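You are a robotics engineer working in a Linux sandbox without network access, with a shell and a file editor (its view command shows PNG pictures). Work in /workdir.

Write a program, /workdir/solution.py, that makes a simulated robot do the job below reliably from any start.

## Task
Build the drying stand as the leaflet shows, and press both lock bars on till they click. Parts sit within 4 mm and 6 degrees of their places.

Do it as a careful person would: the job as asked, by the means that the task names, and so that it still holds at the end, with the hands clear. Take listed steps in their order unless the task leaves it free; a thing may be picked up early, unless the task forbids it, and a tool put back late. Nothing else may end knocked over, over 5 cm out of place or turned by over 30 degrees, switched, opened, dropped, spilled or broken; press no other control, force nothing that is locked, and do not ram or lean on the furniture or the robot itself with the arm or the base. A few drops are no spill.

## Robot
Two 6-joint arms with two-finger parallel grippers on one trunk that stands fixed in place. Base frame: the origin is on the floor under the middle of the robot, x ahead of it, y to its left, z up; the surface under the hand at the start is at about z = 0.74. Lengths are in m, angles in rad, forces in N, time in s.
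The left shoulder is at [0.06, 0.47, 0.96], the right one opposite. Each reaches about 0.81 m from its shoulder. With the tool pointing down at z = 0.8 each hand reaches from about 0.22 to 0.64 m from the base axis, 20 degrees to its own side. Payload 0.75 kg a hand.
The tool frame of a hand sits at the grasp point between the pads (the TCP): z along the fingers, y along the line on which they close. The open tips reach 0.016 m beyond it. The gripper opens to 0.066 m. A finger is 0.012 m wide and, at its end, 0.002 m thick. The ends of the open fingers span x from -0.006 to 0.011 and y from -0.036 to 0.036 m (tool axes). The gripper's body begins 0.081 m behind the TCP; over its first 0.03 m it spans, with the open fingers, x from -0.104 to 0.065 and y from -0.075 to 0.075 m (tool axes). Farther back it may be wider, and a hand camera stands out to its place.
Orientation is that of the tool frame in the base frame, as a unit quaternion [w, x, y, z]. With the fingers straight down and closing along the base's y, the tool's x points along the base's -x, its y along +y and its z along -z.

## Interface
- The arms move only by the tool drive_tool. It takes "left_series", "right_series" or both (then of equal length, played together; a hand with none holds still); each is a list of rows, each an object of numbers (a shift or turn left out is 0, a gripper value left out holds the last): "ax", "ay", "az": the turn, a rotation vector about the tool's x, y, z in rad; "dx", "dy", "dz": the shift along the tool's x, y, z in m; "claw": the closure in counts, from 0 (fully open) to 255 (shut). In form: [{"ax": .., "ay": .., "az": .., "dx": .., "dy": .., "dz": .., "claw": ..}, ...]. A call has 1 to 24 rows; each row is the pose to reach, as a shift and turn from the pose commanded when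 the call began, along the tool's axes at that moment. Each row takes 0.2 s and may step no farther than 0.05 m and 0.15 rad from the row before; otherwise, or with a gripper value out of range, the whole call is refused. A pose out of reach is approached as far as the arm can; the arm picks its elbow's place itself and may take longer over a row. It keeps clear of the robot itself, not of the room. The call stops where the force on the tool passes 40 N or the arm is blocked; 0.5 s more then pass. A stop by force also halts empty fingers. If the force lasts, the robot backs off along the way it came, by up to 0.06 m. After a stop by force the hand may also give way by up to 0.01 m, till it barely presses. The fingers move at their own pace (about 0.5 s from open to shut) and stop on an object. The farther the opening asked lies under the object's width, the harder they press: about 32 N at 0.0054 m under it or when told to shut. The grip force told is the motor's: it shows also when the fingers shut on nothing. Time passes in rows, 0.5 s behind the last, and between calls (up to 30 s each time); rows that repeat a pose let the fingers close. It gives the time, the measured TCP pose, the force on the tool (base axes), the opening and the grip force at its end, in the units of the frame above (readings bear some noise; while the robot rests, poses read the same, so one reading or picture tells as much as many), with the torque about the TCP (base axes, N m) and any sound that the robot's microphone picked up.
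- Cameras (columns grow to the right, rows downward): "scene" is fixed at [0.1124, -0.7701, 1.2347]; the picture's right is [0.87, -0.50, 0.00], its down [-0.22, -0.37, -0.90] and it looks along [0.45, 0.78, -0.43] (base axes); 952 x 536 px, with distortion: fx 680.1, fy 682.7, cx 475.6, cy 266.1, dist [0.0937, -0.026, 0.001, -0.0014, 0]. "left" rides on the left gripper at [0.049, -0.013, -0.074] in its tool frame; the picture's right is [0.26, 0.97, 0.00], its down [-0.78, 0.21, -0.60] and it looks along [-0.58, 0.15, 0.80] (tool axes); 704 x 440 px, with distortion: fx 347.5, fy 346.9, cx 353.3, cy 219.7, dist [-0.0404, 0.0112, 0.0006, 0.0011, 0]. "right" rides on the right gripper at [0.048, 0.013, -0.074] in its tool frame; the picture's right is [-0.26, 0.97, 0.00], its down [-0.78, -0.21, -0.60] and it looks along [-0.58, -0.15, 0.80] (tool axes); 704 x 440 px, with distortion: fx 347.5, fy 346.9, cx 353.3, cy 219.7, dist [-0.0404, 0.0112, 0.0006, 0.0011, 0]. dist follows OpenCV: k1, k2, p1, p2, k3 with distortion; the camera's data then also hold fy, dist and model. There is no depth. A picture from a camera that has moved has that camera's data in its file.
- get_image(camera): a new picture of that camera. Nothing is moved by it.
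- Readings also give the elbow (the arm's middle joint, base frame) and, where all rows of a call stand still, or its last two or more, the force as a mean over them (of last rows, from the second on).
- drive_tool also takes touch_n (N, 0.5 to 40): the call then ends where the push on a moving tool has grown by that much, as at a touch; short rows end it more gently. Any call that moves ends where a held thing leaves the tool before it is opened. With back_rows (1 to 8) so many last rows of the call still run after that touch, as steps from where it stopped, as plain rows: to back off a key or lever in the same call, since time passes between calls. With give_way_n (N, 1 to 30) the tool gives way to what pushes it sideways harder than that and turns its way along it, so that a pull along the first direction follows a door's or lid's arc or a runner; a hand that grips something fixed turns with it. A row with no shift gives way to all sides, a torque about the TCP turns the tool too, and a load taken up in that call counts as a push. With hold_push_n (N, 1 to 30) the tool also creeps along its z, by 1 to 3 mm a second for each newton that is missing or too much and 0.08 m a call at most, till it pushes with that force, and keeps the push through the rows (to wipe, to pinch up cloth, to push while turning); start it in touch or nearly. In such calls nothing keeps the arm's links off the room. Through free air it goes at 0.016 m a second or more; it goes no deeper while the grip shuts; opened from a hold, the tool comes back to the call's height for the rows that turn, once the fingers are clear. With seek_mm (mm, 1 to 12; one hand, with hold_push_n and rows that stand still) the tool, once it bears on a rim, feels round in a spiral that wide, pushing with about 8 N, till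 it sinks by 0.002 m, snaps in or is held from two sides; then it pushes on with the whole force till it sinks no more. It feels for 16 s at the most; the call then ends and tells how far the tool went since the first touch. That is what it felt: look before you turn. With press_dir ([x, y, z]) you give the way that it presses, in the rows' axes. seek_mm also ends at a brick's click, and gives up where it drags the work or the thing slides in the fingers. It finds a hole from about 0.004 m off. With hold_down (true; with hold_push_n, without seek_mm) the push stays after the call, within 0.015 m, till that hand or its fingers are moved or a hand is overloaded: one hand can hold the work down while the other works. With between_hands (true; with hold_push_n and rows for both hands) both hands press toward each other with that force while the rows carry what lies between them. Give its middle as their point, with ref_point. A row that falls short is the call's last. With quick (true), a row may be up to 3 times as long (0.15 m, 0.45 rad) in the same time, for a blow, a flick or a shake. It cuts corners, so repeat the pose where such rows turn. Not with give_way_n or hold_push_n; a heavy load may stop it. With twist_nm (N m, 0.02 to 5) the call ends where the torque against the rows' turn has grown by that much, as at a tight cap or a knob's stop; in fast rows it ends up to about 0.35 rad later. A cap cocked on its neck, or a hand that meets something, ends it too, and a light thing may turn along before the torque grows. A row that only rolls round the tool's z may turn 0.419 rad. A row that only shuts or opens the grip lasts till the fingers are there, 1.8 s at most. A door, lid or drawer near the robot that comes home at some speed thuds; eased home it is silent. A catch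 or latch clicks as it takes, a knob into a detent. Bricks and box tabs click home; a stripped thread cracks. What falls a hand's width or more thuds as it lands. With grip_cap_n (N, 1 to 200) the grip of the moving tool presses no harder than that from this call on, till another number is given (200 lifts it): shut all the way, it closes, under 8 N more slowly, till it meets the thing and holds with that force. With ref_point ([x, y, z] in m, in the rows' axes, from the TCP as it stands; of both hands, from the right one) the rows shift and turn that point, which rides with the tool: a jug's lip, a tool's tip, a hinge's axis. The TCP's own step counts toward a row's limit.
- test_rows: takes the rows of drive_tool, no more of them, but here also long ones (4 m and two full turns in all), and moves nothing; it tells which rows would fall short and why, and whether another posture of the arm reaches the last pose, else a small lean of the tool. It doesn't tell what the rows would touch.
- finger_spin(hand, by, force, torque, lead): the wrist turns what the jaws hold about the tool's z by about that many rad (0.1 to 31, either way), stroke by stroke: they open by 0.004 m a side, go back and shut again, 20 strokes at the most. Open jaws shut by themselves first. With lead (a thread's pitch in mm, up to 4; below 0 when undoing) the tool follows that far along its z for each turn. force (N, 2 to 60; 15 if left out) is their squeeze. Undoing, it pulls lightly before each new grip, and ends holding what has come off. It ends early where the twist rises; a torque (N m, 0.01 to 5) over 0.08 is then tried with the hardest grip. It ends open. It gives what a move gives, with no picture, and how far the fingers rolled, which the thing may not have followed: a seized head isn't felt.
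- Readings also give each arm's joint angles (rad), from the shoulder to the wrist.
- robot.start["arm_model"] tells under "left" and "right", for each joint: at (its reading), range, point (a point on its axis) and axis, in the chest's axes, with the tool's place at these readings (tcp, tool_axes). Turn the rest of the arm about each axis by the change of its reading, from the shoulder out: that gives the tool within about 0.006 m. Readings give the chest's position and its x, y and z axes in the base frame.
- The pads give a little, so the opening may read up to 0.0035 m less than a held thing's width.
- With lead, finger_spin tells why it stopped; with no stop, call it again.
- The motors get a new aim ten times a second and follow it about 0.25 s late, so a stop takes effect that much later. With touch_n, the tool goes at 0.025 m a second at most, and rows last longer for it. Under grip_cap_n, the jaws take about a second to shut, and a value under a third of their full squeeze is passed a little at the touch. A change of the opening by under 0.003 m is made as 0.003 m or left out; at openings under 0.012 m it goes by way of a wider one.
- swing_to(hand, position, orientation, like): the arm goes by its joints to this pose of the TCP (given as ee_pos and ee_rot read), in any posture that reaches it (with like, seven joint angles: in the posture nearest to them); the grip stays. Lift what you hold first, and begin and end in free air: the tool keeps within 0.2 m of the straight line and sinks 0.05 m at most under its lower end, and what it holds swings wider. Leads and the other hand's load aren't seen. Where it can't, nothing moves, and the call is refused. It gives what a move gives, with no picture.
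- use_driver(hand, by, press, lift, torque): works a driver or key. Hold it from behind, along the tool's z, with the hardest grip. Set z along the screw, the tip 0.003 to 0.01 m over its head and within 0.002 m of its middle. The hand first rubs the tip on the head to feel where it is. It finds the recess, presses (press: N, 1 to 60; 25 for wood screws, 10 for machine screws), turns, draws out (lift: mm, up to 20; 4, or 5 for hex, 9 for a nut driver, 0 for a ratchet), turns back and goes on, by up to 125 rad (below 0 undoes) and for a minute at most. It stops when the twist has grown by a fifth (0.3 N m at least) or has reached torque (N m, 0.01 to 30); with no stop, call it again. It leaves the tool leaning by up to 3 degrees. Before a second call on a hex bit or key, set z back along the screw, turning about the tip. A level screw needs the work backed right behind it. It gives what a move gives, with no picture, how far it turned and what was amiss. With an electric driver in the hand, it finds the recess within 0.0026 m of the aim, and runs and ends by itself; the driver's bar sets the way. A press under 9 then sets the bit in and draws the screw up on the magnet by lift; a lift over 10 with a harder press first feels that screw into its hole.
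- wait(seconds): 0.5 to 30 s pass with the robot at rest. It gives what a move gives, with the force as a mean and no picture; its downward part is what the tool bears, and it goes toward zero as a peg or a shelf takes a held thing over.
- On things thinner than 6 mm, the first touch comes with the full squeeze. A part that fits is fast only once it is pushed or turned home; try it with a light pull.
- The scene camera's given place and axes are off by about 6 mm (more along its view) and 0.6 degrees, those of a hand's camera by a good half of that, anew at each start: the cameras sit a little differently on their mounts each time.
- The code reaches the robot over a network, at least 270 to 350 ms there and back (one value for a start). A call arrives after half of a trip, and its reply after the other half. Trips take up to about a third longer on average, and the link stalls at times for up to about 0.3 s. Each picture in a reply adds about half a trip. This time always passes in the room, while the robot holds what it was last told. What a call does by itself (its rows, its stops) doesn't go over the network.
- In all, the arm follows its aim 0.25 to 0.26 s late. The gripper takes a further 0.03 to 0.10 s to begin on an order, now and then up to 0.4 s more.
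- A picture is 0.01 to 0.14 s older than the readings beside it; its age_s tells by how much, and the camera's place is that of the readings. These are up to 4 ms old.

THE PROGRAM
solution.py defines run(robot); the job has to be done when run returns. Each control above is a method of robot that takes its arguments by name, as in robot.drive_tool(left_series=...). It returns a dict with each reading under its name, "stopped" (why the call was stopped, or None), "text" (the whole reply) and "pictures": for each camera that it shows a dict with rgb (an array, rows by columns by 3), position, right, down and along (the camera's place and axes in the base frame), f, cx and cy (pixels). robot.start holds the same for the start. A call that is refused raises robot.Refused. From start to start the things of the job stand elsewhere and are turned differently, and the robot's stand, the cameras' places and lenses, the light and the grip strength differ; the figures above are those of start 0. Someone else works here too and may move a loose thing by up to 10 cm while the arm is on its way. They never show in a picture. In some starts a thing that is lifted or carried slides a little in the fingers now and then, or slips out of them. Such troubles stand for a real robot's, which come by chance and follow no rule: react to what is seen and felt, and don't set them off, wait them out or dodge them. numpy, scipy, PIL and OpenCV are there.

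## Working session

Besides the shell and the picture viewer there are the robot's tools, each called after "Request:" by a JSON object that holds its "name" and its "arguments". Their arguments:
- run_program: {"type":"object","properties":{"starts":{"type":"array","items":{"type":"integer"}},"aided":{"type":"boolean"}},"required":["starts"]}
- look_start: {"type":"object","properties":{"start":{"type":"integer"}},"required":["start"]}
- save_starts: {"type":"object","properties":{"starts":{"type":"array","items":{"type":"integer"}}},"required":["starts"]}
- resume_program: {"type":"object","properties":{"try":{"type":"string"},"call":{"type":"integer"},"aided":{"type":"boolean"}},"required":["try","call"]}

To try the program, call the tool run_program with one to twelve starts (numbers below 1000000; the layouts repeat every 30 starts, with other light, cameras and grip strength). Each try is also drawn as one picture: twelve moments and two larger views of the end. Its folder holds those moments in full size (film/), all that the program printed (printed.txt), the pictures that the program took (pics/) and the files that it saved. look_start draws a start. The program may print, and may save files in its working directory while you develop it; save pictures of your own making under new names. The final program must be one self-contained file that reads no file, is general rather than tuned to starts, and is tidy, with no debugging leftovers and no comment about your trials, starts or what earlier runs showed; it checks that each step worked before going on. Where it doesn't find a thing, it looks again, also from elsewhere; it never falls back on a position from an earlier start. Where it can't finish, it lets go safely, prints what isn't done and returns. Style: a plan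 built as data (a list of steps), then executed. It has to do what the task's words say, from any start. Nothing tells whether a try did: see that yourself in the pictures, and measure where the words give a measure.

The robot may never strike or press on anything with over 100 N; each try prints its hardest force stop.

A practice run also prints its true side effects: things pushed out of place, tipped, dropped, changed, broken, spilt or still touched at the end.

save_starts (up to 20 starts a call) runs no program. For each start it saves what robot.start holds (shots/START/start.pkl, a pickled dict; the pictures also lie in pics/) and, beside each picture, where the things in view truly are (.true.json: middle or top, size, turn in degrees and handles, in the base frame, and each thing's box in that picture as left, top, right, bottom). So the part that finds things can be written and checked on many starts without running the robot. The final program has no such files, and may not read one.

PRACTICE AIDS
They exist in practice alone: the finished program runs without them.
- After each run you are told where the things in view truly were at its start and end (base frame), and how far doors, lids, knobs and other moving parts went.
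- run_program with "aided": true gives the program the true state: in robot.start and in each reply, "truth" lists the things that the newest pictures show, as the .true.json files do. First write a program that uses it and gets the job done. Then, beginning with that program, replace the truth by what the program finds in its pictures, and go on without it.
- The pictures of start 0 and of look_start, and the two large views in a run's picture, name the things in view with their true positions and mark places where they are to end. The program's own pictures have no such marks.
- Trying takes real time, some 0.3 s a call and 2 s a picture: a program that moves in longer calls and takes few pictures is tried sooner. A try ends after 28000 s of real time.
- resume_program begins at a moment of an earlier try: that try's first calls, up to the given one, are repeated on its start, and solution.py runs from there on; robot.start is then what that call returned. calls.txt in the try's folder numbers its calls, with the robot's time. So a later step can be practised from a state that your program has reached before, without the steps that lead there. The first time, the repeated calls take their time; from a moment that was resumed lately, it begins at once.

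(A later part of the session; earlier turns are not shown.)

Request:
{"name": "run_program", "arguments": {"starts": [195,196,197,198,199,200,201,202,203,204,205,206]}}

```text
start 195: the program ran to its end; ended at 729 s after 342 calls; force stops 0; side effects: none; picture: runs/030_start195/film.png
truly, at the start (base frame, m): bamboo stand base middle [0.483, -0.04, 0.758], turned -90.0 degrees; drip tray middle [0.318, -0.04, 0.76], turned -88.0 degrees; stand upright middle [0.325, -0.248, 0.752], turned 2.0 degrees; stand upright middle [0.521, -0.248, 0.752], turned 2.0 degrees; bamboo rail middle [0.403, 0.219, 0.756], turned 0.0 degrees; bamboo rail middle [0.403, 0.185, 0.756], turned 0.0 degrees; bamboo rail middle [0.403, 0.151, 0.756], turned 0.0 degrees; bamboo rail middle [0.403, 0.117, 0.756], turned 0.0 degrees; lock bar middle [0.318, 0.076, 0.753], turned -90.0 degrees; lock bar middle [0.318, -0.156, 0.753], turned -90.0 degrees; stand parts board middle [0.423, -0.04, 0.748], turned -90.0 degrees; yellow t-shirt middle [0.471, 0.399, 0.772], its own corners (two of the hem, then the upper outer ends) [[0.392, 0.395, 0.741], [0.464, 0.403, 0.741], [0.52, 0.301, 0.741], [0.416, 0.476, 0.741]], the middle of its top edge [0.555, 0.377, 0.745], 20% lying open
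truly, at the end (base frame, m): bamboo stand base middle [0.483, -0.04, 0.758], turned -90.0 degrees; drip tray middle [0.483, -0.04, 0.779], turned -90.0 degrees; stand upright middle [0.483, -0.14, 0.835], turned 90.0 degrees; stand upright middle [0.483, 0.06, 0.834], turned -90.0 degrees; bamboo rail middle [0.435, -0.041, 0.9], turned 90.0 degrees; bamboo rail middle [0.531, -0.04, 0.9], turned -90.0 degrees; bamboo rail middle [0.499, -0.041, 0.9], turned -90.0 degrees; bamboo rail middle [0.467, -0.04, 0.9], turned -90.0 degrees; lock bar middle [0.483, 0.06, 0.916], turned -90.0 degrees; lock bar middle [0.483, -0.141, 0.916], turned -90.0 degrees; yellow t-shirt middle [0.471, 0.399, 0.772], its own corners (two of the hem, then the upper outer ends) [[0.392, 0.395, 0.741], [0.464, 0.403, 0.741], [0.52, 0.301, 0.741], [0.416, 0.476, 0.741]], the middle of its top edge [0.555, 0.377, 0.745], 20% lying open
The stand is built, and both lock bars have clicked.

start 196: the program ran to its end; ended at 860 s after 380 calls; force stops 0; side effects: none; picture: runs/030_start196/film.png
truly, at the start (base frame, m): bamboo stand base middle [0.533, -0.09, 0.758], turned -90.0 degrees; drip tray middle [0.368, -0.09, 0.76], turned -88.0 degrees; stand upright middle [0.376, -0.298, 0.752], turned 2.0 degrees; stand upright middle [0.572, -0.298, 0.752], turned 2.0 degrees; bamboo rail middle [0.453, 0.169, 0.756], turned 0.0 degrees; bamboo rail middle [0.462, 0.215, 0.748], turned -178.0 degrees; bamboo rail middle [0.453, 0.101, 0.756], turned 0.0 degrees; bamboo rail middle [0.453, 0.067, 0.756], turned 0.0 degrees; lock bar middle [0.368, 0.026, 0.753], turned -90.0 degrees; lock bar middle [0.368, -0.206, 0.753], turned -90.0 degrees; stand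 parts board middle [0.473, -0.09, 0.748], turned -90.0 degrees; yellow t-shirt middle [0.521, 0.35, 0.772], its own corners (two of the hem, then the upper outer ends) [[0.442, 0.345, 0.741], [0.514, 0.354, 0.741], [0.57, 0.251, 0.741], [0.466, 0.426, 0.741]], the middle of its top edge [0.605, 0.327, 0.745], 20% lying open
truly, at the end (base frame, m): bamboo stand base middle [0.533, -0.089, 0.758], turned -90.0 degrees; drip tray middle [0.533, -0.09, 0.779], turned -90.0 degrees; stand upright middle [0.533, -0.189, 0.834], turned 90.0 degrees; stand upright middle [0.533, 0.011, 0.834], turned -90.0 degrees; bamboo rail middle [0.517, -0.09, 0.9], turned -90.0 degrees; bamboo rail middle [0.486, -0.089, 0.9], turned 90.0 degrees; bamboo rail middle [0.549, -0.087, 0.9], turned -90.0 degrees; bamboo rail middle [0.581, -0.088, 0.9], turned 90.0 degrees; lock bar middle [0.533, -0.189, 0.916], turned -90.0 degrees; lock bar middle [0.533, 0.011, 0.916], turned -89.0 degrees; yellow t-shirt middle [0.521, 0.35, 0.772], its own corners (two of the hem, then the upper outer ends) [[0.442, 0.345, 0.741], [0.514, 0.354, 0.741], [0.57, 0.251, 0.741], [0.466, 0.426, 0.741]], the middle of its top edge [0.605, 0.327, 0.745], 20% lying open; stand parts board middle [0.473, -0.09, 0.748], turned -90.0 degrees
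The stand is built, and both lock bars have clicked.

start 197: the program ran to its end; ended at 750 s after 346 calls; force stops 0; side effects: none; picture: runs/030_start197/film.png
truly, at the start (base frame, m): bamboo stand base middle [0.483, -0.04, 0.758], turned -90.0 degrees; drip tray middle [0.318, -0.04, 0.76], turned -88.0 degrees; stand upright middle [0.326, -0.248, 0.752], turned 2.0 degrees; stand upright middle [0.522, -0.248, 0.752], turned 2.0 degrees; bamboo rail middle [0.403, 0.219, 0.756], turned 0.0 degrees; bamboo rail middle [0.415, 0.249, 0.748], turned 1.0 degrees; bamboo rail middle [0.403, 0.151, 0.756], turned 0.0 degrees; bamboo rail middle [0.403, 0.117, 0.756], turned 0.0 degrees; lock bar middle [0.318, 0.076, 0.753], turned -90.0 degrees; lock bar middle [0.318, -0.156, 0.753], turned -90.0 degrees; stand parts board middle [0.423, -0.04, 0.748], turned -90.0 degrees; yellow t-shirt middle [0.471, 0.4, 0.772], its own corners (two of the hem, then the upper outer ends) [[0.392, 0.395, 0.741], [0.464, 0.404, 0.741], [0.52, 0.301, 0.741], [0.416, 0.476, 0.741]], the middle of its top edge [0.555, 0.377, 0.745], 20% lying open
truly, at the end (base frame, m): bamboo stand base middle [0.483, -0.04, 0.758], turned -90.0 degrees; drip tray middle [0.483, -0.04, 0.779], turned -90.0 degrees; stand upright middle [0.483, -0.14, 0.834], turned 90.0 degrees; stand upright middle [0.483, 0.06, 0.834], turned -90.0 degrees; bamboo rail middle [0.531, -0.039, 0.9], turned 90.0 degrees; bamboo rail middle [0.499, -0.04, 0.9], turned -90.0 degrees; bamboo rail middle [0.435, -0.041, 0.9], turned 90.0 degrees; bamboo rail middle [0.467, -0.042, 0.9], turned -90.0 degrees; lock bar middle [0.483, 0.06, 0.916], turned -90.0 degrees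; lock bar middle [0.483, -0.14, 0.916], turned -90.0 degrees; yellow t-shirt middle [0.471, 0.4, 0.772], its own corners (two of the hem, then the upper outer ends) [[0.392, 0.395, 0.741], [0.464, 0.404, 0.741], [0.52, 0.301, 0.741], [0.416, 0.476, 0.741]], the middle of its top edge [0.555, 0.377, 0.745], 20% lying open
truly, parts that move: blue mailer right wall top turns from 90 (shut) to 0 (open) degrees: 0 at the start, 0 to 0 on the way, 0 at the end; blue mailer right outer wall turns from 90 (shut) to 0 (open) degrees: 0 at the start, 0 to 0 on the way, 0 at the end
stand the second upright in a slot: the upright is not where it was
The stand is built, and both lock bars have clicked.

start 198: the program ran to its end; ended at 818 s after 347 calls; force stops 0; side effects: none; picture: runs/030_start198/film.png
truly, at the start (base frame, m): bamboo stand base middle [0.515, -0.089, 0.758], turned 81.0 degrees; drip tray middle [0.318, -0.09, 0.76], turned -88.0 degrees; stand upright middle [0.325, -0.298, 0.752], turned 2.0 degrees; stand upright middle [0.521, -0.298, 0.752], turned 2.0 degrees; bamboo rail middle [0.403, 0.169, 0.756], turned 0.0 degrees; bamboo rail middle [0.403, 0.135, 0.756], turned 0.0 degrees; bamboo rail middle [0.403, 0.101, 0.756], turned 0.0 degrees; bamboo rail middle [0.403, 0.067, 0.756], turned 0.0 degrees; lock bar middle [0.318, 0.026, 0.753], turned -90.0 degrees; lock bar middle [0.318, -0.206, 0.753], turned -90.0 degrees; stand parts board middle [0.423, -0.09, 0.748], turned -90.0 degrees; yellow t-shirt middle [0.471, 0.349, 0.772], its own corners (two of the hem, then the upper outer ends) [[0.392, 0.345, 0.741], [0.464, 0.353, 0.741], [0.52, 0.251, 0.741], [0.416, 0.426, 0.741]], the middle of its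 top edge [0.555, 0.327, 0.745], 20% lying open
truly, at the end (base frame, m): bamboo stand base middle [0.515, -0.089, 0.758], turned 81.0 degrees; drip tray middle [0.515, -0.089, 0.779], turned 80.0 degrees; stand upright middle [0.532, 0.009, 0.834], turned 80.0 degrees; stand upright middle [0.498, -0.188, 0.834], turned 80.0 degrees; bamboo rail middle [0.499, -0.085, 0.9], turned -100.0 degrees; bamboo rail middle [0.468, -0.08, 0.9], turned -100.0 degrees; bamboo rail middle [0.531, -0.09, 0.9], turned 80.0 degrees; bamboo rail middle [0.562, -0.097, 0.9], turned 80.0 degrees; lock bar middle [0.498, -0.188, 0.916], turned -100.0 degrees; lock bar middle [0.532, 0.009, 0.916], turned -100.0 degrees; yellow t-shirt middle [0.471, 0.349, 0.772], its own corners (two of the hem, then the upper outer ends) [[0.392, 0.345, 0.741], [0.464, 0.353, 0.741], [0.52, 0.251, 0.741], [0.416, 0.426, 0.741]], the middle of its top edge [0.555, 0.327, 0.745], 20% lying open; stand parts board middle [0.423, -0.09, 0.748], turned -90.0 degrees
The stand is built, and both lock bars have clicked.

start 199: the program ran to its end; ended at 859 s after 394 calls; force stops 0; side effects: none; picture: runs/030_start199/film.png
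truly, at the start (base frame, m): bamboo stand base middle [0.483, -0.04, 0.758], turned -90.0 degrees; drip tray middle [0.318, -0.04, 0.76], turned -88.0 degrees; stand upright middle [0.325, -0.248, 0.752], turned 2.0 degrees; stand upright middle [0.521, -0.248, 0.752], turned 2.0 degrees; bamboo rail middle [0.403, 0.219, 0.756], turned 0.0 degrees; bamboo rail middle [0.403, 0.185, 0.756], turned 0.0 degrees; bamboo rail middle [0.403, 0.151, 0.756], turned 0.0 degrees; bamboo rail middle [0.403, 0.117, 0.756], turned 0.0 degrees; lock bar middle [0.318, 0.076, 0.753], turned -90.0 degrees; lock bar middle [0.318, -0.156, 0.753], turned -90.0 degrees; stand parts board middle [0.423, -0.04, 0.748], turned -90.0 degrees; yellow t-shirt middle [0.471, 0.399, 0.772], its own corners (two of the hem, then the upper outer ends) [[0.392, 0.395, 0.741], [0.464, 0.403, 0.741], [0.52, 0.301, 0.741], [0.416, 0.476, 0.741]], the middle of its top edge [0.555, 0.377, 0.745], 20% lying open
truly, at the end (base frame, m): bamboo stand base middle [0.483, -0.04, 0.758], turned -90.0 degrees; drip tray middle [0.484, -0.039, 0.779], turned -90.0 degrees; stand upright middle [0.483, -0.14, 0.834], turned 90.0 degrees; stand upright middle [0.483, 0.06, 0.834], turned -90.0 degrees; bamboo rail middle [0.532, -0.041, 0.9], turned 90.0 degrees; bamboo rail middle [0.5, -0.041, 0.9], turned 90.0 degrees; bamboo rail middle [0.436, -0.04, 0.9], turned 90.0 degrees; bamboo rail middle [0.468, -0.04, 0.9], turned -90.0 degrees; lock bar middle [0.483, -0.14, 0.916], turned -90.0 degrees; lock bar middle [0.483, 0.06, 0.916], turned -90.0 degrees; yellow t-shirt middle [0.471, 0.399, 0.772], its own corners (two of the hem, then the upper outer ends) [[0.392, 0.395, 0.741], [0.464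, 0.403, 0.741], [0.52, 0.301, 0.741], [0.416, 0.476, 0.741]], the middle of its top edge [0.555, 0.377, 0.745], 20% lying open
truly, parts that move: blue mailer front wall turns from 90 (shut) to 0 (open) degrees: 0 at the start, 0 to 0 on the way, 0 at the end; blue mailer right back ear turns from 90 (shut) to 0 (open) degrees: 0 at the start, 0 to 0 on the way, 0 at the end; blue mailer right lid wing turns from 90 (shut) to 0 (open) degrees: 0 at the start, 0 to 0 on the way, 0 at the end
set the first lock bar on its pegs: the bar is not where it was
The stand is built, and both lock bars have clicked.

start 200: the program ran to its end; ended at 728 s after 351 calls; force stops 0; side effects: none; picture: runs/030_start200/film.png
truly, at the start (base frame, m): bamboo stand base middle [0.483, -0.04, 0.758], turned -90.0 degrees; drip tray middle [0.318, -0.04, 0.76], turned -88.0 degrees; stand upright middle [0.325, -0.248, 0.752], turned 2.0 degrees; stand upright middle [0.521, -0.248, 0.752], turned 2.0 degrees; bamboo rail middle [0.403, 0.219, 0.756], turned 0.0 degrees; bamboo rail middle [0.402, 0.261, 0.748], turned -178.0 degrees; bamboo rail middle [0.403, 0.151, 0.756], turned 0.0 degrees; bamboo rail middle [0.403, 0.117, 0.756], turned 0.0 degrees; lock bar middle [0.318, 0.076, 0.753], turned -90.0 degrees; lock bar middle [0.318, -0.156, 0.753], turned -90.0 degrees; stand parts board middle [0.423, -0.04, 0.748], turned -90.0 degrees; yellow t-shirt middle [0.471, 0.399, 0.772], its own corners (two of the hem, then the upper outer ends) [[0.392, 0.395, 0.741], [0.464, 0.403, 0.741], [0.52, 0.301, 0.741], [0.416, 0.476, 0.741]], the middle of its top edge [0.555, 0.377, 0.745], 20% lying open
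truly, at the end (base frame, m): bamboo stand base middle [0.483, -0.04, 0.758], turned -90.0 degrees; drip tray middle [0.483, -0.04, 0.779], turned -90.0 degrees; stand upright middle [0.483, -0.14, 0.835], turned 90.0 degrees; stand upright middle [0.483, 0.061, 0.835], turned -90.0 degrees; bamboo rail middle [0.499, -0.041, 0.9], turned 90.0 degrees; bamboo rail middle [0.531, -0.041, 0.9], turned -90.0 degrees; bamboo rail middle [0.435, -0.04, 0.9], turned -90.0 degrees; bamboo rail middle [0.467, -0.038, 0.9], turned -90.0 degrees; lock bar middle [0.483, 0.061, 0.916], turned -90.0 degrees; lock bar middle [0.483, -0.141, 0.916], turned -90.0 degrees; yellow t-shirt middle [0.471, 0.399, 0.772], its own corners (two of the hem, then the upper outer ends) [[0.392, 0.395, 0.741], [0.464, 0.403, 0.741], [0.52, 0.301, 0.741], [0.416, 0.476, 0.741]], the middle of its top edge [0.555, 0.377, 0.745], 20% lying open
The stand is built, and both lock bars have clicked.

start 201: the program ran to its end; ended at 762 s after 354 calls; force stops 0; side effects: none; picture: runs/030_start201/film.png
truly, at the start (base frame, m): bamboo stand base middle [0.483, -0.04, 0.758], turned -90.0 degrees; drip tray middle [0.318, -0.04, 0.76], turned -88.0 degrees; stand upright middle [0.325, -0.248, 0.752], turned 2.0 degrees; stand upright middle [0.521, -0.248, 0.752], turned 2.0 degrees; bamboo rail middle [0.403, 0.219, 0.756], turned 0.0 degrees; bamboo rail middle [0.403, 0.185, 0.756], turned 0.0 degrees; bamboo rail middle [0.403, 0.151, 0.756], turned 0.0 degrees; bamboo rail middle [0.403, 0.117, 0.756], turned 0.0 degrees; lock bar middle [0.318, 0.076, 0.753], turned -90.0 degrees; lock bar middle [0.318, -0.156, 0.753], turned -90.0 degrees; stand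 parts board middle [0.423, -0.04, 0.748], turned -90.0 degrees; yellow t-shirt middle [0.471, 0.399, 0.772], its own corners (two of the hem, then the upper outer ends) [[0.392, 0.395, 0.741], [0.464, 0.403, 0.741], [0.52, 0.301, 0.741], [0.416, 0.476, 0.741]], the middle of its top edge [0.555, 0.377, 0.745], 20% lying open; drying stand leaflet middle [0.761, 0.003, 0.873], turned -94.0 degrees
truly, at the end (base frame, m): bamboo stand base middle [0.483, -0.04, 0.758], turned -90.0 degrees; drip tray middle [0.483, -0.04, 0.779], turned -90.0 degrees; stand upright middle [0.483, -0.14, 0.834], turned 90.0 degrees; stand upright middle [0.483, 0.06, 0.835], turned -90.0 degrees; bamboo rail middle [0.531, -0.04, 0.9], turned 90.0 degrees; bamboo rail middle [0.435, -0.041, 0.9], turned 90.0 degrees; bamboo rail middle [0.467, -0.04, 0.9], turned -90.0 degrees; bamboo rail middle [0.499, -0.041, 0.9], turned -90.0 degrees; lock bar middle [0.483, 0.06, 0.916], turned -90.0 degrees; lock bar middle [0.483, -0.14, 0.916], turned -91.0 degrees; yellow t-shirt middle [0.471, 0.399, 0.772], its own corners (two of the hem, then the upper outer ends) [[0.392, 0.395, 0.741], [0.464, 0.403, 0.741], [0.52, 0.301, 0.741], [0.416, 0.476, 0.741]], the middle of its top edge [0.555, 0.377, 0.745], 20% lying open
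truly, parts that move: blue mailer right front ear turns from 90 (shut) to 0 (open) degrees: -0 at the start, -0 to -0 on the way, -0 at the end; blue mailer front wall turns from 90 (shut) to 0 (open) degrees: 0 at the start, 0 to 0 on the way, 0 at the end; blue mailer right outer wall turns from 90 (shut) to 0 (open) degrees: 0 at the start, 0 to 0 on the way, 0 at the end; blue mailer right wall top turns from 90 (shut) to 0 (open) degrees: 0 at the start, 0 to 0 on the way, 0 at the end; blue mailer right inner wall turns from 90 (shut) to 0 (open) degrees: 0 at the start, 0 to 0 on the way, 0 at the end; blue mailer right back ear turns from 90 (shut) to 0 (open) degrees: 0 at the start, 0 to 0 on the way, 0 at the end
The stand is built, and both lock bars have clicked.

start 202: the program ran to its end; ended at 820 s after 370 calls; force stops 0; side effects: none; picture: runs/030_start202/film.png
truly, at the start (base frame, m): bamboo stand base middle [0.533, -0.04, 0.758], turned -90.0 degrees; drip tray middle [0.368, -0.04, 0.76], turned -88.0 degrees; stand upright middle [0.375, -0.248, 0.752], turned 2.0 degrees; stand upright middle [0.571, -0.248, 0.752], turned 2.0 degrees; bamboo rail middle [0.453, 0.219, 0.756], turned 0.0 degrees; bamboo rail middle [0.453, 0.185, 0.756], turned 0.0 degrees; bamboo rail middle [0.472, 0.257, 0.748], turned -2.0 degrees; bamboo rail middle [0.453, 0.117, 0.756], turned 0.0 degrees; lock bar middle [0.368, 0.076, 0.753], turned -90.0 degrees; lock bar middle [0.368, -0.156, 0.753], turned -90.0 degrees; stand parts board middle [0.473, -0.04, 0.748], turned -90.0 degrees; yellow t-shirt middle [0.521, 0.399, 0.772], its own corners (two of the hem, then the upper outer ends) [[0.442, 0.395, 0.741],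 [0.514, 0.403, 0.741], [0.57, 0.301, 0.741], [0.466, 0.476, 0.741]], the middle of its top edge [0.605, 0.377, 0.745], 20% lying open
truly, at the end (base frame, m): bamboo stand base middle [0.533, -0.04, 0.758], turned -90.0 degrees; drip tray middle [0.533, -0.04, 0.779], turned -90.0 degrees; stand upright middle [0.533, -0.14, 0.834], turned 90.0 degrees; stand upright middle [0.533, 0.06, 0.834], turned -90.0 degrees; bamboo rail middle [0.517, -0.04, 0.9], turned -90.0 degrees; bamboo rail middle [0.549, -0.041, 0.9], turned -90.0 degrees; bamboo rail middle [0.485, -0.039, 0.9], turned -90.0 degrees; bamboo rail middle [0.581, -0.039, 0.9], turned -90.0 degrees; lock bar middle [0.533, 0.06, 0.916], turned -90.0 degrees; lock bar middle [0.533, -0.14, 0.916], turned -90.0 degrees; yellow t-shirt middle [0.521, 0.399, 0.772], its own corners (two of the hem, then the upper outer ends) [[0.442, 0.395, 0.741], [0.514, 0.403, 0.741], [0.57, 0.301, 0.741], [0.466, 0.476, 0.741]], the middle of its top edge [0.605, 0.377, 0.745], 20% lying open
truly, parts that move: blue mailer front wall turns from 90 (shut) to 0 (open) degrees: 0 at the start, 0 to 0 on the way, 0 at the end
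lay the tray into the base: the tray is not between the fingers
lay the tray into the base: the tray is not where it was
The stand is built, and both lock bars have clicked.

start 203: the program ran to its end; ended at 745 s after 330 calls; force stops 0; side effects: none; picture: runs/030_start203/film.png
truly, at the start (base frame, m): bamboo stand base middle [0.483, -0.14, 0.758], turned -90.0 degrees; drip tray middle [0.318, -0.14, 0.76], turned -88.0 degrees; stand upright middle [0.325, -0.348, 0.752], turned 2.0 degrees; stand upright middle [0.521, -0.348, 0.752], turned 2.0 degrees; bamboo rail middle [0.403, 0.119, 0.756], turned 0.0 degrees; bamboo rail middle [0.403, 0.085, 0.756], turned 0.0 degrees; bamboo rail middle [0.403, 0.051, 0.756], turned 0.0 degrees; bamboo rail middle [0.403, 0.017, 0.756], turned 0.0 degrees; lock bar middle [0.318, -0.024, 0.753], turned -90.0 degrees; lock bar middle [0.318, -0.256, 0.753], turned -90.0 degrees; stand parts board middle [0.423, -0.14, 0.748], turned -90.0 degrees; yellow t-shirt middle [0.471, 0.299, 0.772], its own corners (two of the hem, then the upper outer ends) [[0.392, 0.295, 0.741], [0.464, 0.303, 0.741], [0.52, 0.201, 0.741], [0.416, 0.376, 0.741]], the middle of its top edge [0.555, 0.277, 0.745], 20% lying open; drying stand leaflet middle [0.789, -0.124, 0.873], turned -89.0 degrees
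truly, at the end (base frame, m): bamboo stand base middle [0.483, -0.14, 0.758], turned -90.0 degrees; drip tray middle [0.483, -0.139, 0.779], turned 90.0 degrees; stand upright middle [0.483, -0.04, 0.834], turned 90.0 degrees; stand upright middle [0.483, -0.24, 0.834], turned 90.0 degrees; bamboo rail middle [0.435, -0.141, 0.9], turned -90.0 degrees; bamboo rail middle [0.467, -0.139, 0.9], turned 90.0 degrees; bamboo rail middle [0.499, -0.14, 0.9], turned 90.0 degrees; bamboo rail middle [0.531, -0.139, 0.9], turned 90.0 degrees; lock bar middle [0.483, -0.04, 0.916], turned -90.0 degrees; lock bar middle [0.483, -0.24, 0.916], turned -90.0 degrees; yellow t-shirt middle [0.471, 0.299, 0.772], its own corners (two of the hem, then the upper outer ends) [[0.392, 0.295, 0.741], [0.464, 0.303, 0.741], [0.52, 0.201, 0.741], [0.416, 0.376, 0.741]], the middle of its top edge [0.555, 0.277, 0.745], 20% lying open; stand parts board middle [0.423, -0.14, 0.748], turned -90.0 degrees; folded yellow t-shirt middle [0.498, 0.56, 0.771], turned -89.0 degrees; folded yellow t-shirt middle [0.508, 0.564, 0.75], turned -91.0 degrees
truly, parts that move: blue mailer right front ear turns from 90 (shut) to 0 (open) degrees: -0 at the start, -0 to -0 on the way, -0 at the end; blue mailer right inner wall turns from 90 (shut) to 0 (open) degrees: 0 at the start, 0 to 0 on the way, 0 at the end; blue mailer right wall top turns from 90 (shut) to 0 (open) degrees: 0 at the start, 0 to 0 on the way, 0 at the end; blue mailer right outer wall turns from 90 (shut) to 0 (open) degrees: 0 at the start, 0 to 0 on the way, 0 at the end; blue mailer right back ear turns from 90 (shut) to 0 (open) degrees: 0 at the start, 0 to 0 on the way, 0 at the end
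The stand is built, and both lock bars have clicked.

start 204: the program ran to its end; ended at 702 s after 336 calls; force stops 0; side effects: none; picture: runs/030_start204/film.png
truly, at the start (base frame, m): bamboo stand base middle [0.483, 0.06, 0.758], turned -90.0 degrees; drip tray middle [0.318, 0.06, 0.76], turned -88.0 degrees; stand upright middle [0.326, -0.148, 0.752], turned 2.0 degrees; stand upright middle [0.522, -0.148, 0.752], turned 2.0 degrees; bamboo rail middle [0.403, 0.319, 0.756], turned 0.0 degrees; bamboo rail middle [0.403, 0.285, 0.756], turned 0.0 degrees; bamboo rail middle [0.403, 0.251, 0.756], turned 0.0 degrees; bamboo rail middle [0.403, 0.217, 0.756], turned 0.0 degrees; lock bar middle [0.318, 0.176, 0.753], turned -90.0 degrees; lock bar middle [0.318, -0.056, 0.753], turned -90.0 degrees; stand parts board middle [0.423, 0.06, 0.748], turned -90.0 degrees; yellow t-shirt middle [0.471, 0.5, 0.772], its own corners (two of the hem, then the upper outer ends) [[0.392, 0.495, 0.741], [0.464, 0.504, 0.741], [0.52, 0.401, 0.741], [0.416, 0.576, 0.741]], the middle of its top edge [0.555, 0.477, 0.745], 20% lying open
truly, at the end (base frame, m): bamboo stand base middle [0.483, 0.06, 0.758], turned -90.0 degrees; drip tray middle [0.483, 0.061, 0.779], turned -90.0 degrees; stand upright middle [0.483, -0.04, 0.834], turned 90.0 degrees; stand upright middle [0.483, 0.16, 0.834], turned -90.0 degrees; bamboo rail middle [0.499, 0.059, 0.9], turned 90.0 degrees; bamboo rail middle [0.531, 0.06, 0.9], turned 90.0 degrees; bamboo rail middle [0.467, 0.06, 0.9], turned 90.0 degrees; bamboo rail middle [0.435, 0.06, 0.9], turned -90.0 degrees; lock bar middle [0.483, 0.16, 0.916], turned -90.0 degrees; lock bar middle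 [0.483, -0.04, 0.916], turned -90.0 degrees; yellow t-shirt middle [0.471, 0.5, 0.772], its own corners (two of the hem, then the upper outer ends) [[0.392, 0.495, 0.741], [0.464, 0.504, 0.741], [0.52, 0.401, 0.741], [0.416, 0.576, 0.741]], the middle of its top edge [0.555, 0.477, 0.745], 20% lying open; stand parts board middle [0.423, 0.06, 0.748], turned -90.0 degrees
stand the first upright in a slot: the upright is not where it was
The stand is built, and both lock bars have clicked.

start 205: the program ran to its end; ended at 865 s after 378 calls; force stops 0; side effects: none; picture: runs/030_start205/film.png
truly, at the start (base frame, m): bamboo stand base middle [0.538, 0.02, 0.758], turned 153.0 degrees; drip tray middle [0.318, 0.01, 0.76], turned -88.0 degrees; stand upright middle [0.326, -0.198, 0.752], turned 2.0 degrees; stand upright middle [0.522, -0.198, 0.752], turned 2.0 degrees; bamboo rail middle [0.403, 0.269, 0.756], turned 0.0 degrees; bamboo rail middle [0.403, 0.235, 0.756], turned 0.0 degrees; bamboo rail middle [0.403, 0.201, 0.756], turned 0.0 degrees; bamboo rail middle [0.403, 0.167, 0.756], turned 0.0 degrees; lock bar middle [0.318, 0.126, 0.753], turned -90.0 degrees; lock bar middle [0.318, -0.106, 0.753], turned -90.0 degrees; stand parts board middle [0.423, 0.01, 0.748], turned -90.0 degrees; yellow t-shirt middle [0.471, 0.45, 0.772], its own corners (two of the hem, then the upper outer ends) [[0.392, 0.445, 0.741], [0.464, 0.454, 0.741], [0.52, 0.351, 0.741], [0.416, 0.526, 0.741]], the middle of its top edge [0.555, 0.427, 0.745], 20% lying open
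truly, at the end (base frame, m): bamboo stand base middle [0.345, 0.006, 0.758], turned 180.0 degrees; drip tray middle [0.346, 0.006, 0.779], turned 0.0 degrees; stand upright middle [0.246, 0.006, 0.835], turned 0.0 degrees; stand upright middle [0.445, 0.006, 0.834], turned 0.0 degrees; bamboo rail middle [0.346, 0.054, 0.9], turned 180.0 degrees; bamboo rail middle [0.346, 0.022, 0.9], turned 180.0 degrees; bamboo rail middle [0.345, -0.042, 0.9], turned 180.0 degrees; bamboo rail middle [0.346, -0.01, 0.9], turned 180.0 degrees; lock bar middle [0.445, 0.006, 0.916], turned 0.0 degrees; lock bar middle [0.246, 0.006, 0.916], turned 180.0 degrees; yellow t-shirt middle [0.471, 0.45, 0.772], its own corners (two of the hem, then the upper outer ends) [[0.392, 0.445, 0.741], [0.464, 0.454, 0.741], [0.52, 0.351, 0.741], [0.416, 0.526, 0.741]], the middle of its top edge [0.555, 0.427, 0.745], 20% lying open
The stand is built, and both lock bars have clicked.

start 206: the program ran to its end; ended at 797 s after 353 calls; force stops 0; side effects: none; picture: runs/030_start206/film.png
truly, at the start (base frame, m): bamboo stand base middle [0.529, -0.085, 0.758], turned 170.0 degrees; drip tray middle [0.318, -0.09, 0.76], turned -88.0 degrees; stand upright middle [0.326, -0.298, 0.752], turned 2.0 degrees; stand upright middle [0.522, -0.298, 0.752], turned 2.0 degrees; bamboo rail middle [0.403, 0.169, 0.756], turned 0.0 degrees; bamboo rail middle [0.403, 0.135, 0.756], turned 0.0 degrees; bamboo rail middle [0.403, 0.101, 0.756], turned 0.0 degrees; bamboo rail middle [0.403, 0.067, 0.756], turned 0.0 degrees; lock bar middle [0.318, 0.026, 0.753], turned -90.0 degrees; lock bar middle [0.318, -0.206, 0.753], turned -90.0 degrees; stand parts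 board middle [0.423, -0.09, 0.748], turned -90.0 degrees; yellow t-shirt middle [0.471, 0.35, 0.772], its own corners (two of the hem, then the upper outer ends) [[0.392, 0.345, 0.741], [0.464, 0.354, 0.741], [0.52, 0.251, 0.741], [0.416, 0.426, 0.741]], the middle of its top edge [0.555, 0.327, 0.745], 20% lying open
truly, at the end (base frame, m): bamboo stand base middle [0.349, -0.093, 0.758], turned 179.0 degrees; drip tray middle [0.349, -0.092, 0.779], turned 179.0 degrees; stand upright middle [0.25, -0.091, 0.834], turned -1.0 degrees; stand upright middle [0.449, -0.094, 0.834], turned -1.0 degrees; bamboo rail middle [0.35, -0.077, 0.9], turned 179.0 degrees; bamboo rail middle [0.351, -0.045, 0.9], turned -1.0 degrees; bamboo rail middle [0.35, -0.109, 0.9], turned -1.0 degrees; bamboo rail middle [0.348, -0.141, 0.9], turned -1.0 degrees; lock bar middle [0.25, -0.091, 0.916], turned -1.0 degrees; lock bar middle [0.449, -0.094, 0.916], turned 179.0 degrees; yellow t-shirt middle [0.471, 0.35, 0.772], its own corners (two of the hem, then the upper outer ends) [[0.392, 0.345, 0.741], [0.464, 0.354, 0.741], [0.52, 0.251, 0.741], [0.416, 0.426, 0.741]], the middle of its top edge [0.555, 0.327, 0.745], 20% lying open; stand parts board middle [0.423, -0.09, 0.748], turned -90.0 degrees
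truly, parts that move: blue mailer right inner wall turns from 90 (shut) to 0 (open) degrees: 0 at the start, 0 to 0 on the way, 0 at the end
The stand is built, and both lock bars have clicked.
```

```bash
cd /workdir/runs; head -c 1200 030_start202/calls.txt; echo; for s in $(seq 195 206); do echo "$s $(grep -c -i 'snap' 030_start$s/calls.txt) $(grep -c -i 'thud' 030_start$s/calls.txt) $(grep -c -i 'left the tool' 030_start$s/calls.txt)"; done
```

```text
1 0.9 s swing_to
2 2.0 s swing_to
3 2.4 s get_image
4 2.9 s get_image
5 5.6 s drive_tool
6 10.3 s drive_tool
7 10.6 s get_image
8 15.8 s drive_tool
9 19.8 s drive_tool
10 20.3 s get_image
11 26.1 s drive_tool
12 30.3 s drive_tool
13 30.6 s get_image
14 37.4 s drive_tool
15 39.8 s drive_tool
16 40.2 s get_image
17 46.2 s drive_tool
18 46.5 s get_image
19 51.0 s drive_tool
20 55.2 s drive_tool
21 55.5 s get_image
22 61.7 s drive_tool
23 62.0 s get_image
24 68.8 s drive_tool
25 70.7 s drive_tool
26 71.0 s get_image
27 76.7 s drive_tool
28 77.0 s get_image
29 80.1 s drive_tool
30 80.4 s get_image
31 82.8 s drive_tool
32 84.2 s drive_tool
33 85.7 s drive_tool
34 87.5 s drive_tool
35 89.9 s drive_tool
36 90.9 s swing_to
37 93.6 s drive_tool
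38 99.9 s drive_tool
39 101.5 s drive_tool
40 104.3 s drive_tool
41 104.7 s get_image
42 112.0 s drive_tool
43 117.7 s drive_tool
44 119.9 s drive_tool
45 120.2 s get_image
46 128.7 s drive_tool
47 130.9 s drive_tool
48 135.5 s drive_tool
49 135.8 s get_image
50 144.8 s drive_tool
51 148.2 s drive_tool
52 148.5 s get_image
53 151.0 s drive_tool
54 151.3 s get_image
55 154.2 s drive_tool
56 154.6 s get_image
57 157.3 s drive_tool
58 158.7 s drive_tool

195 0 0 0
196 0 0 0
197 0 0 0
198 0 0 0
199 0 0 0
200 0 0 0
201 0 0 0
202 0 0 0
203 0 0 0
204 0 0 0
205 0 0 0
206 0 0 0
```

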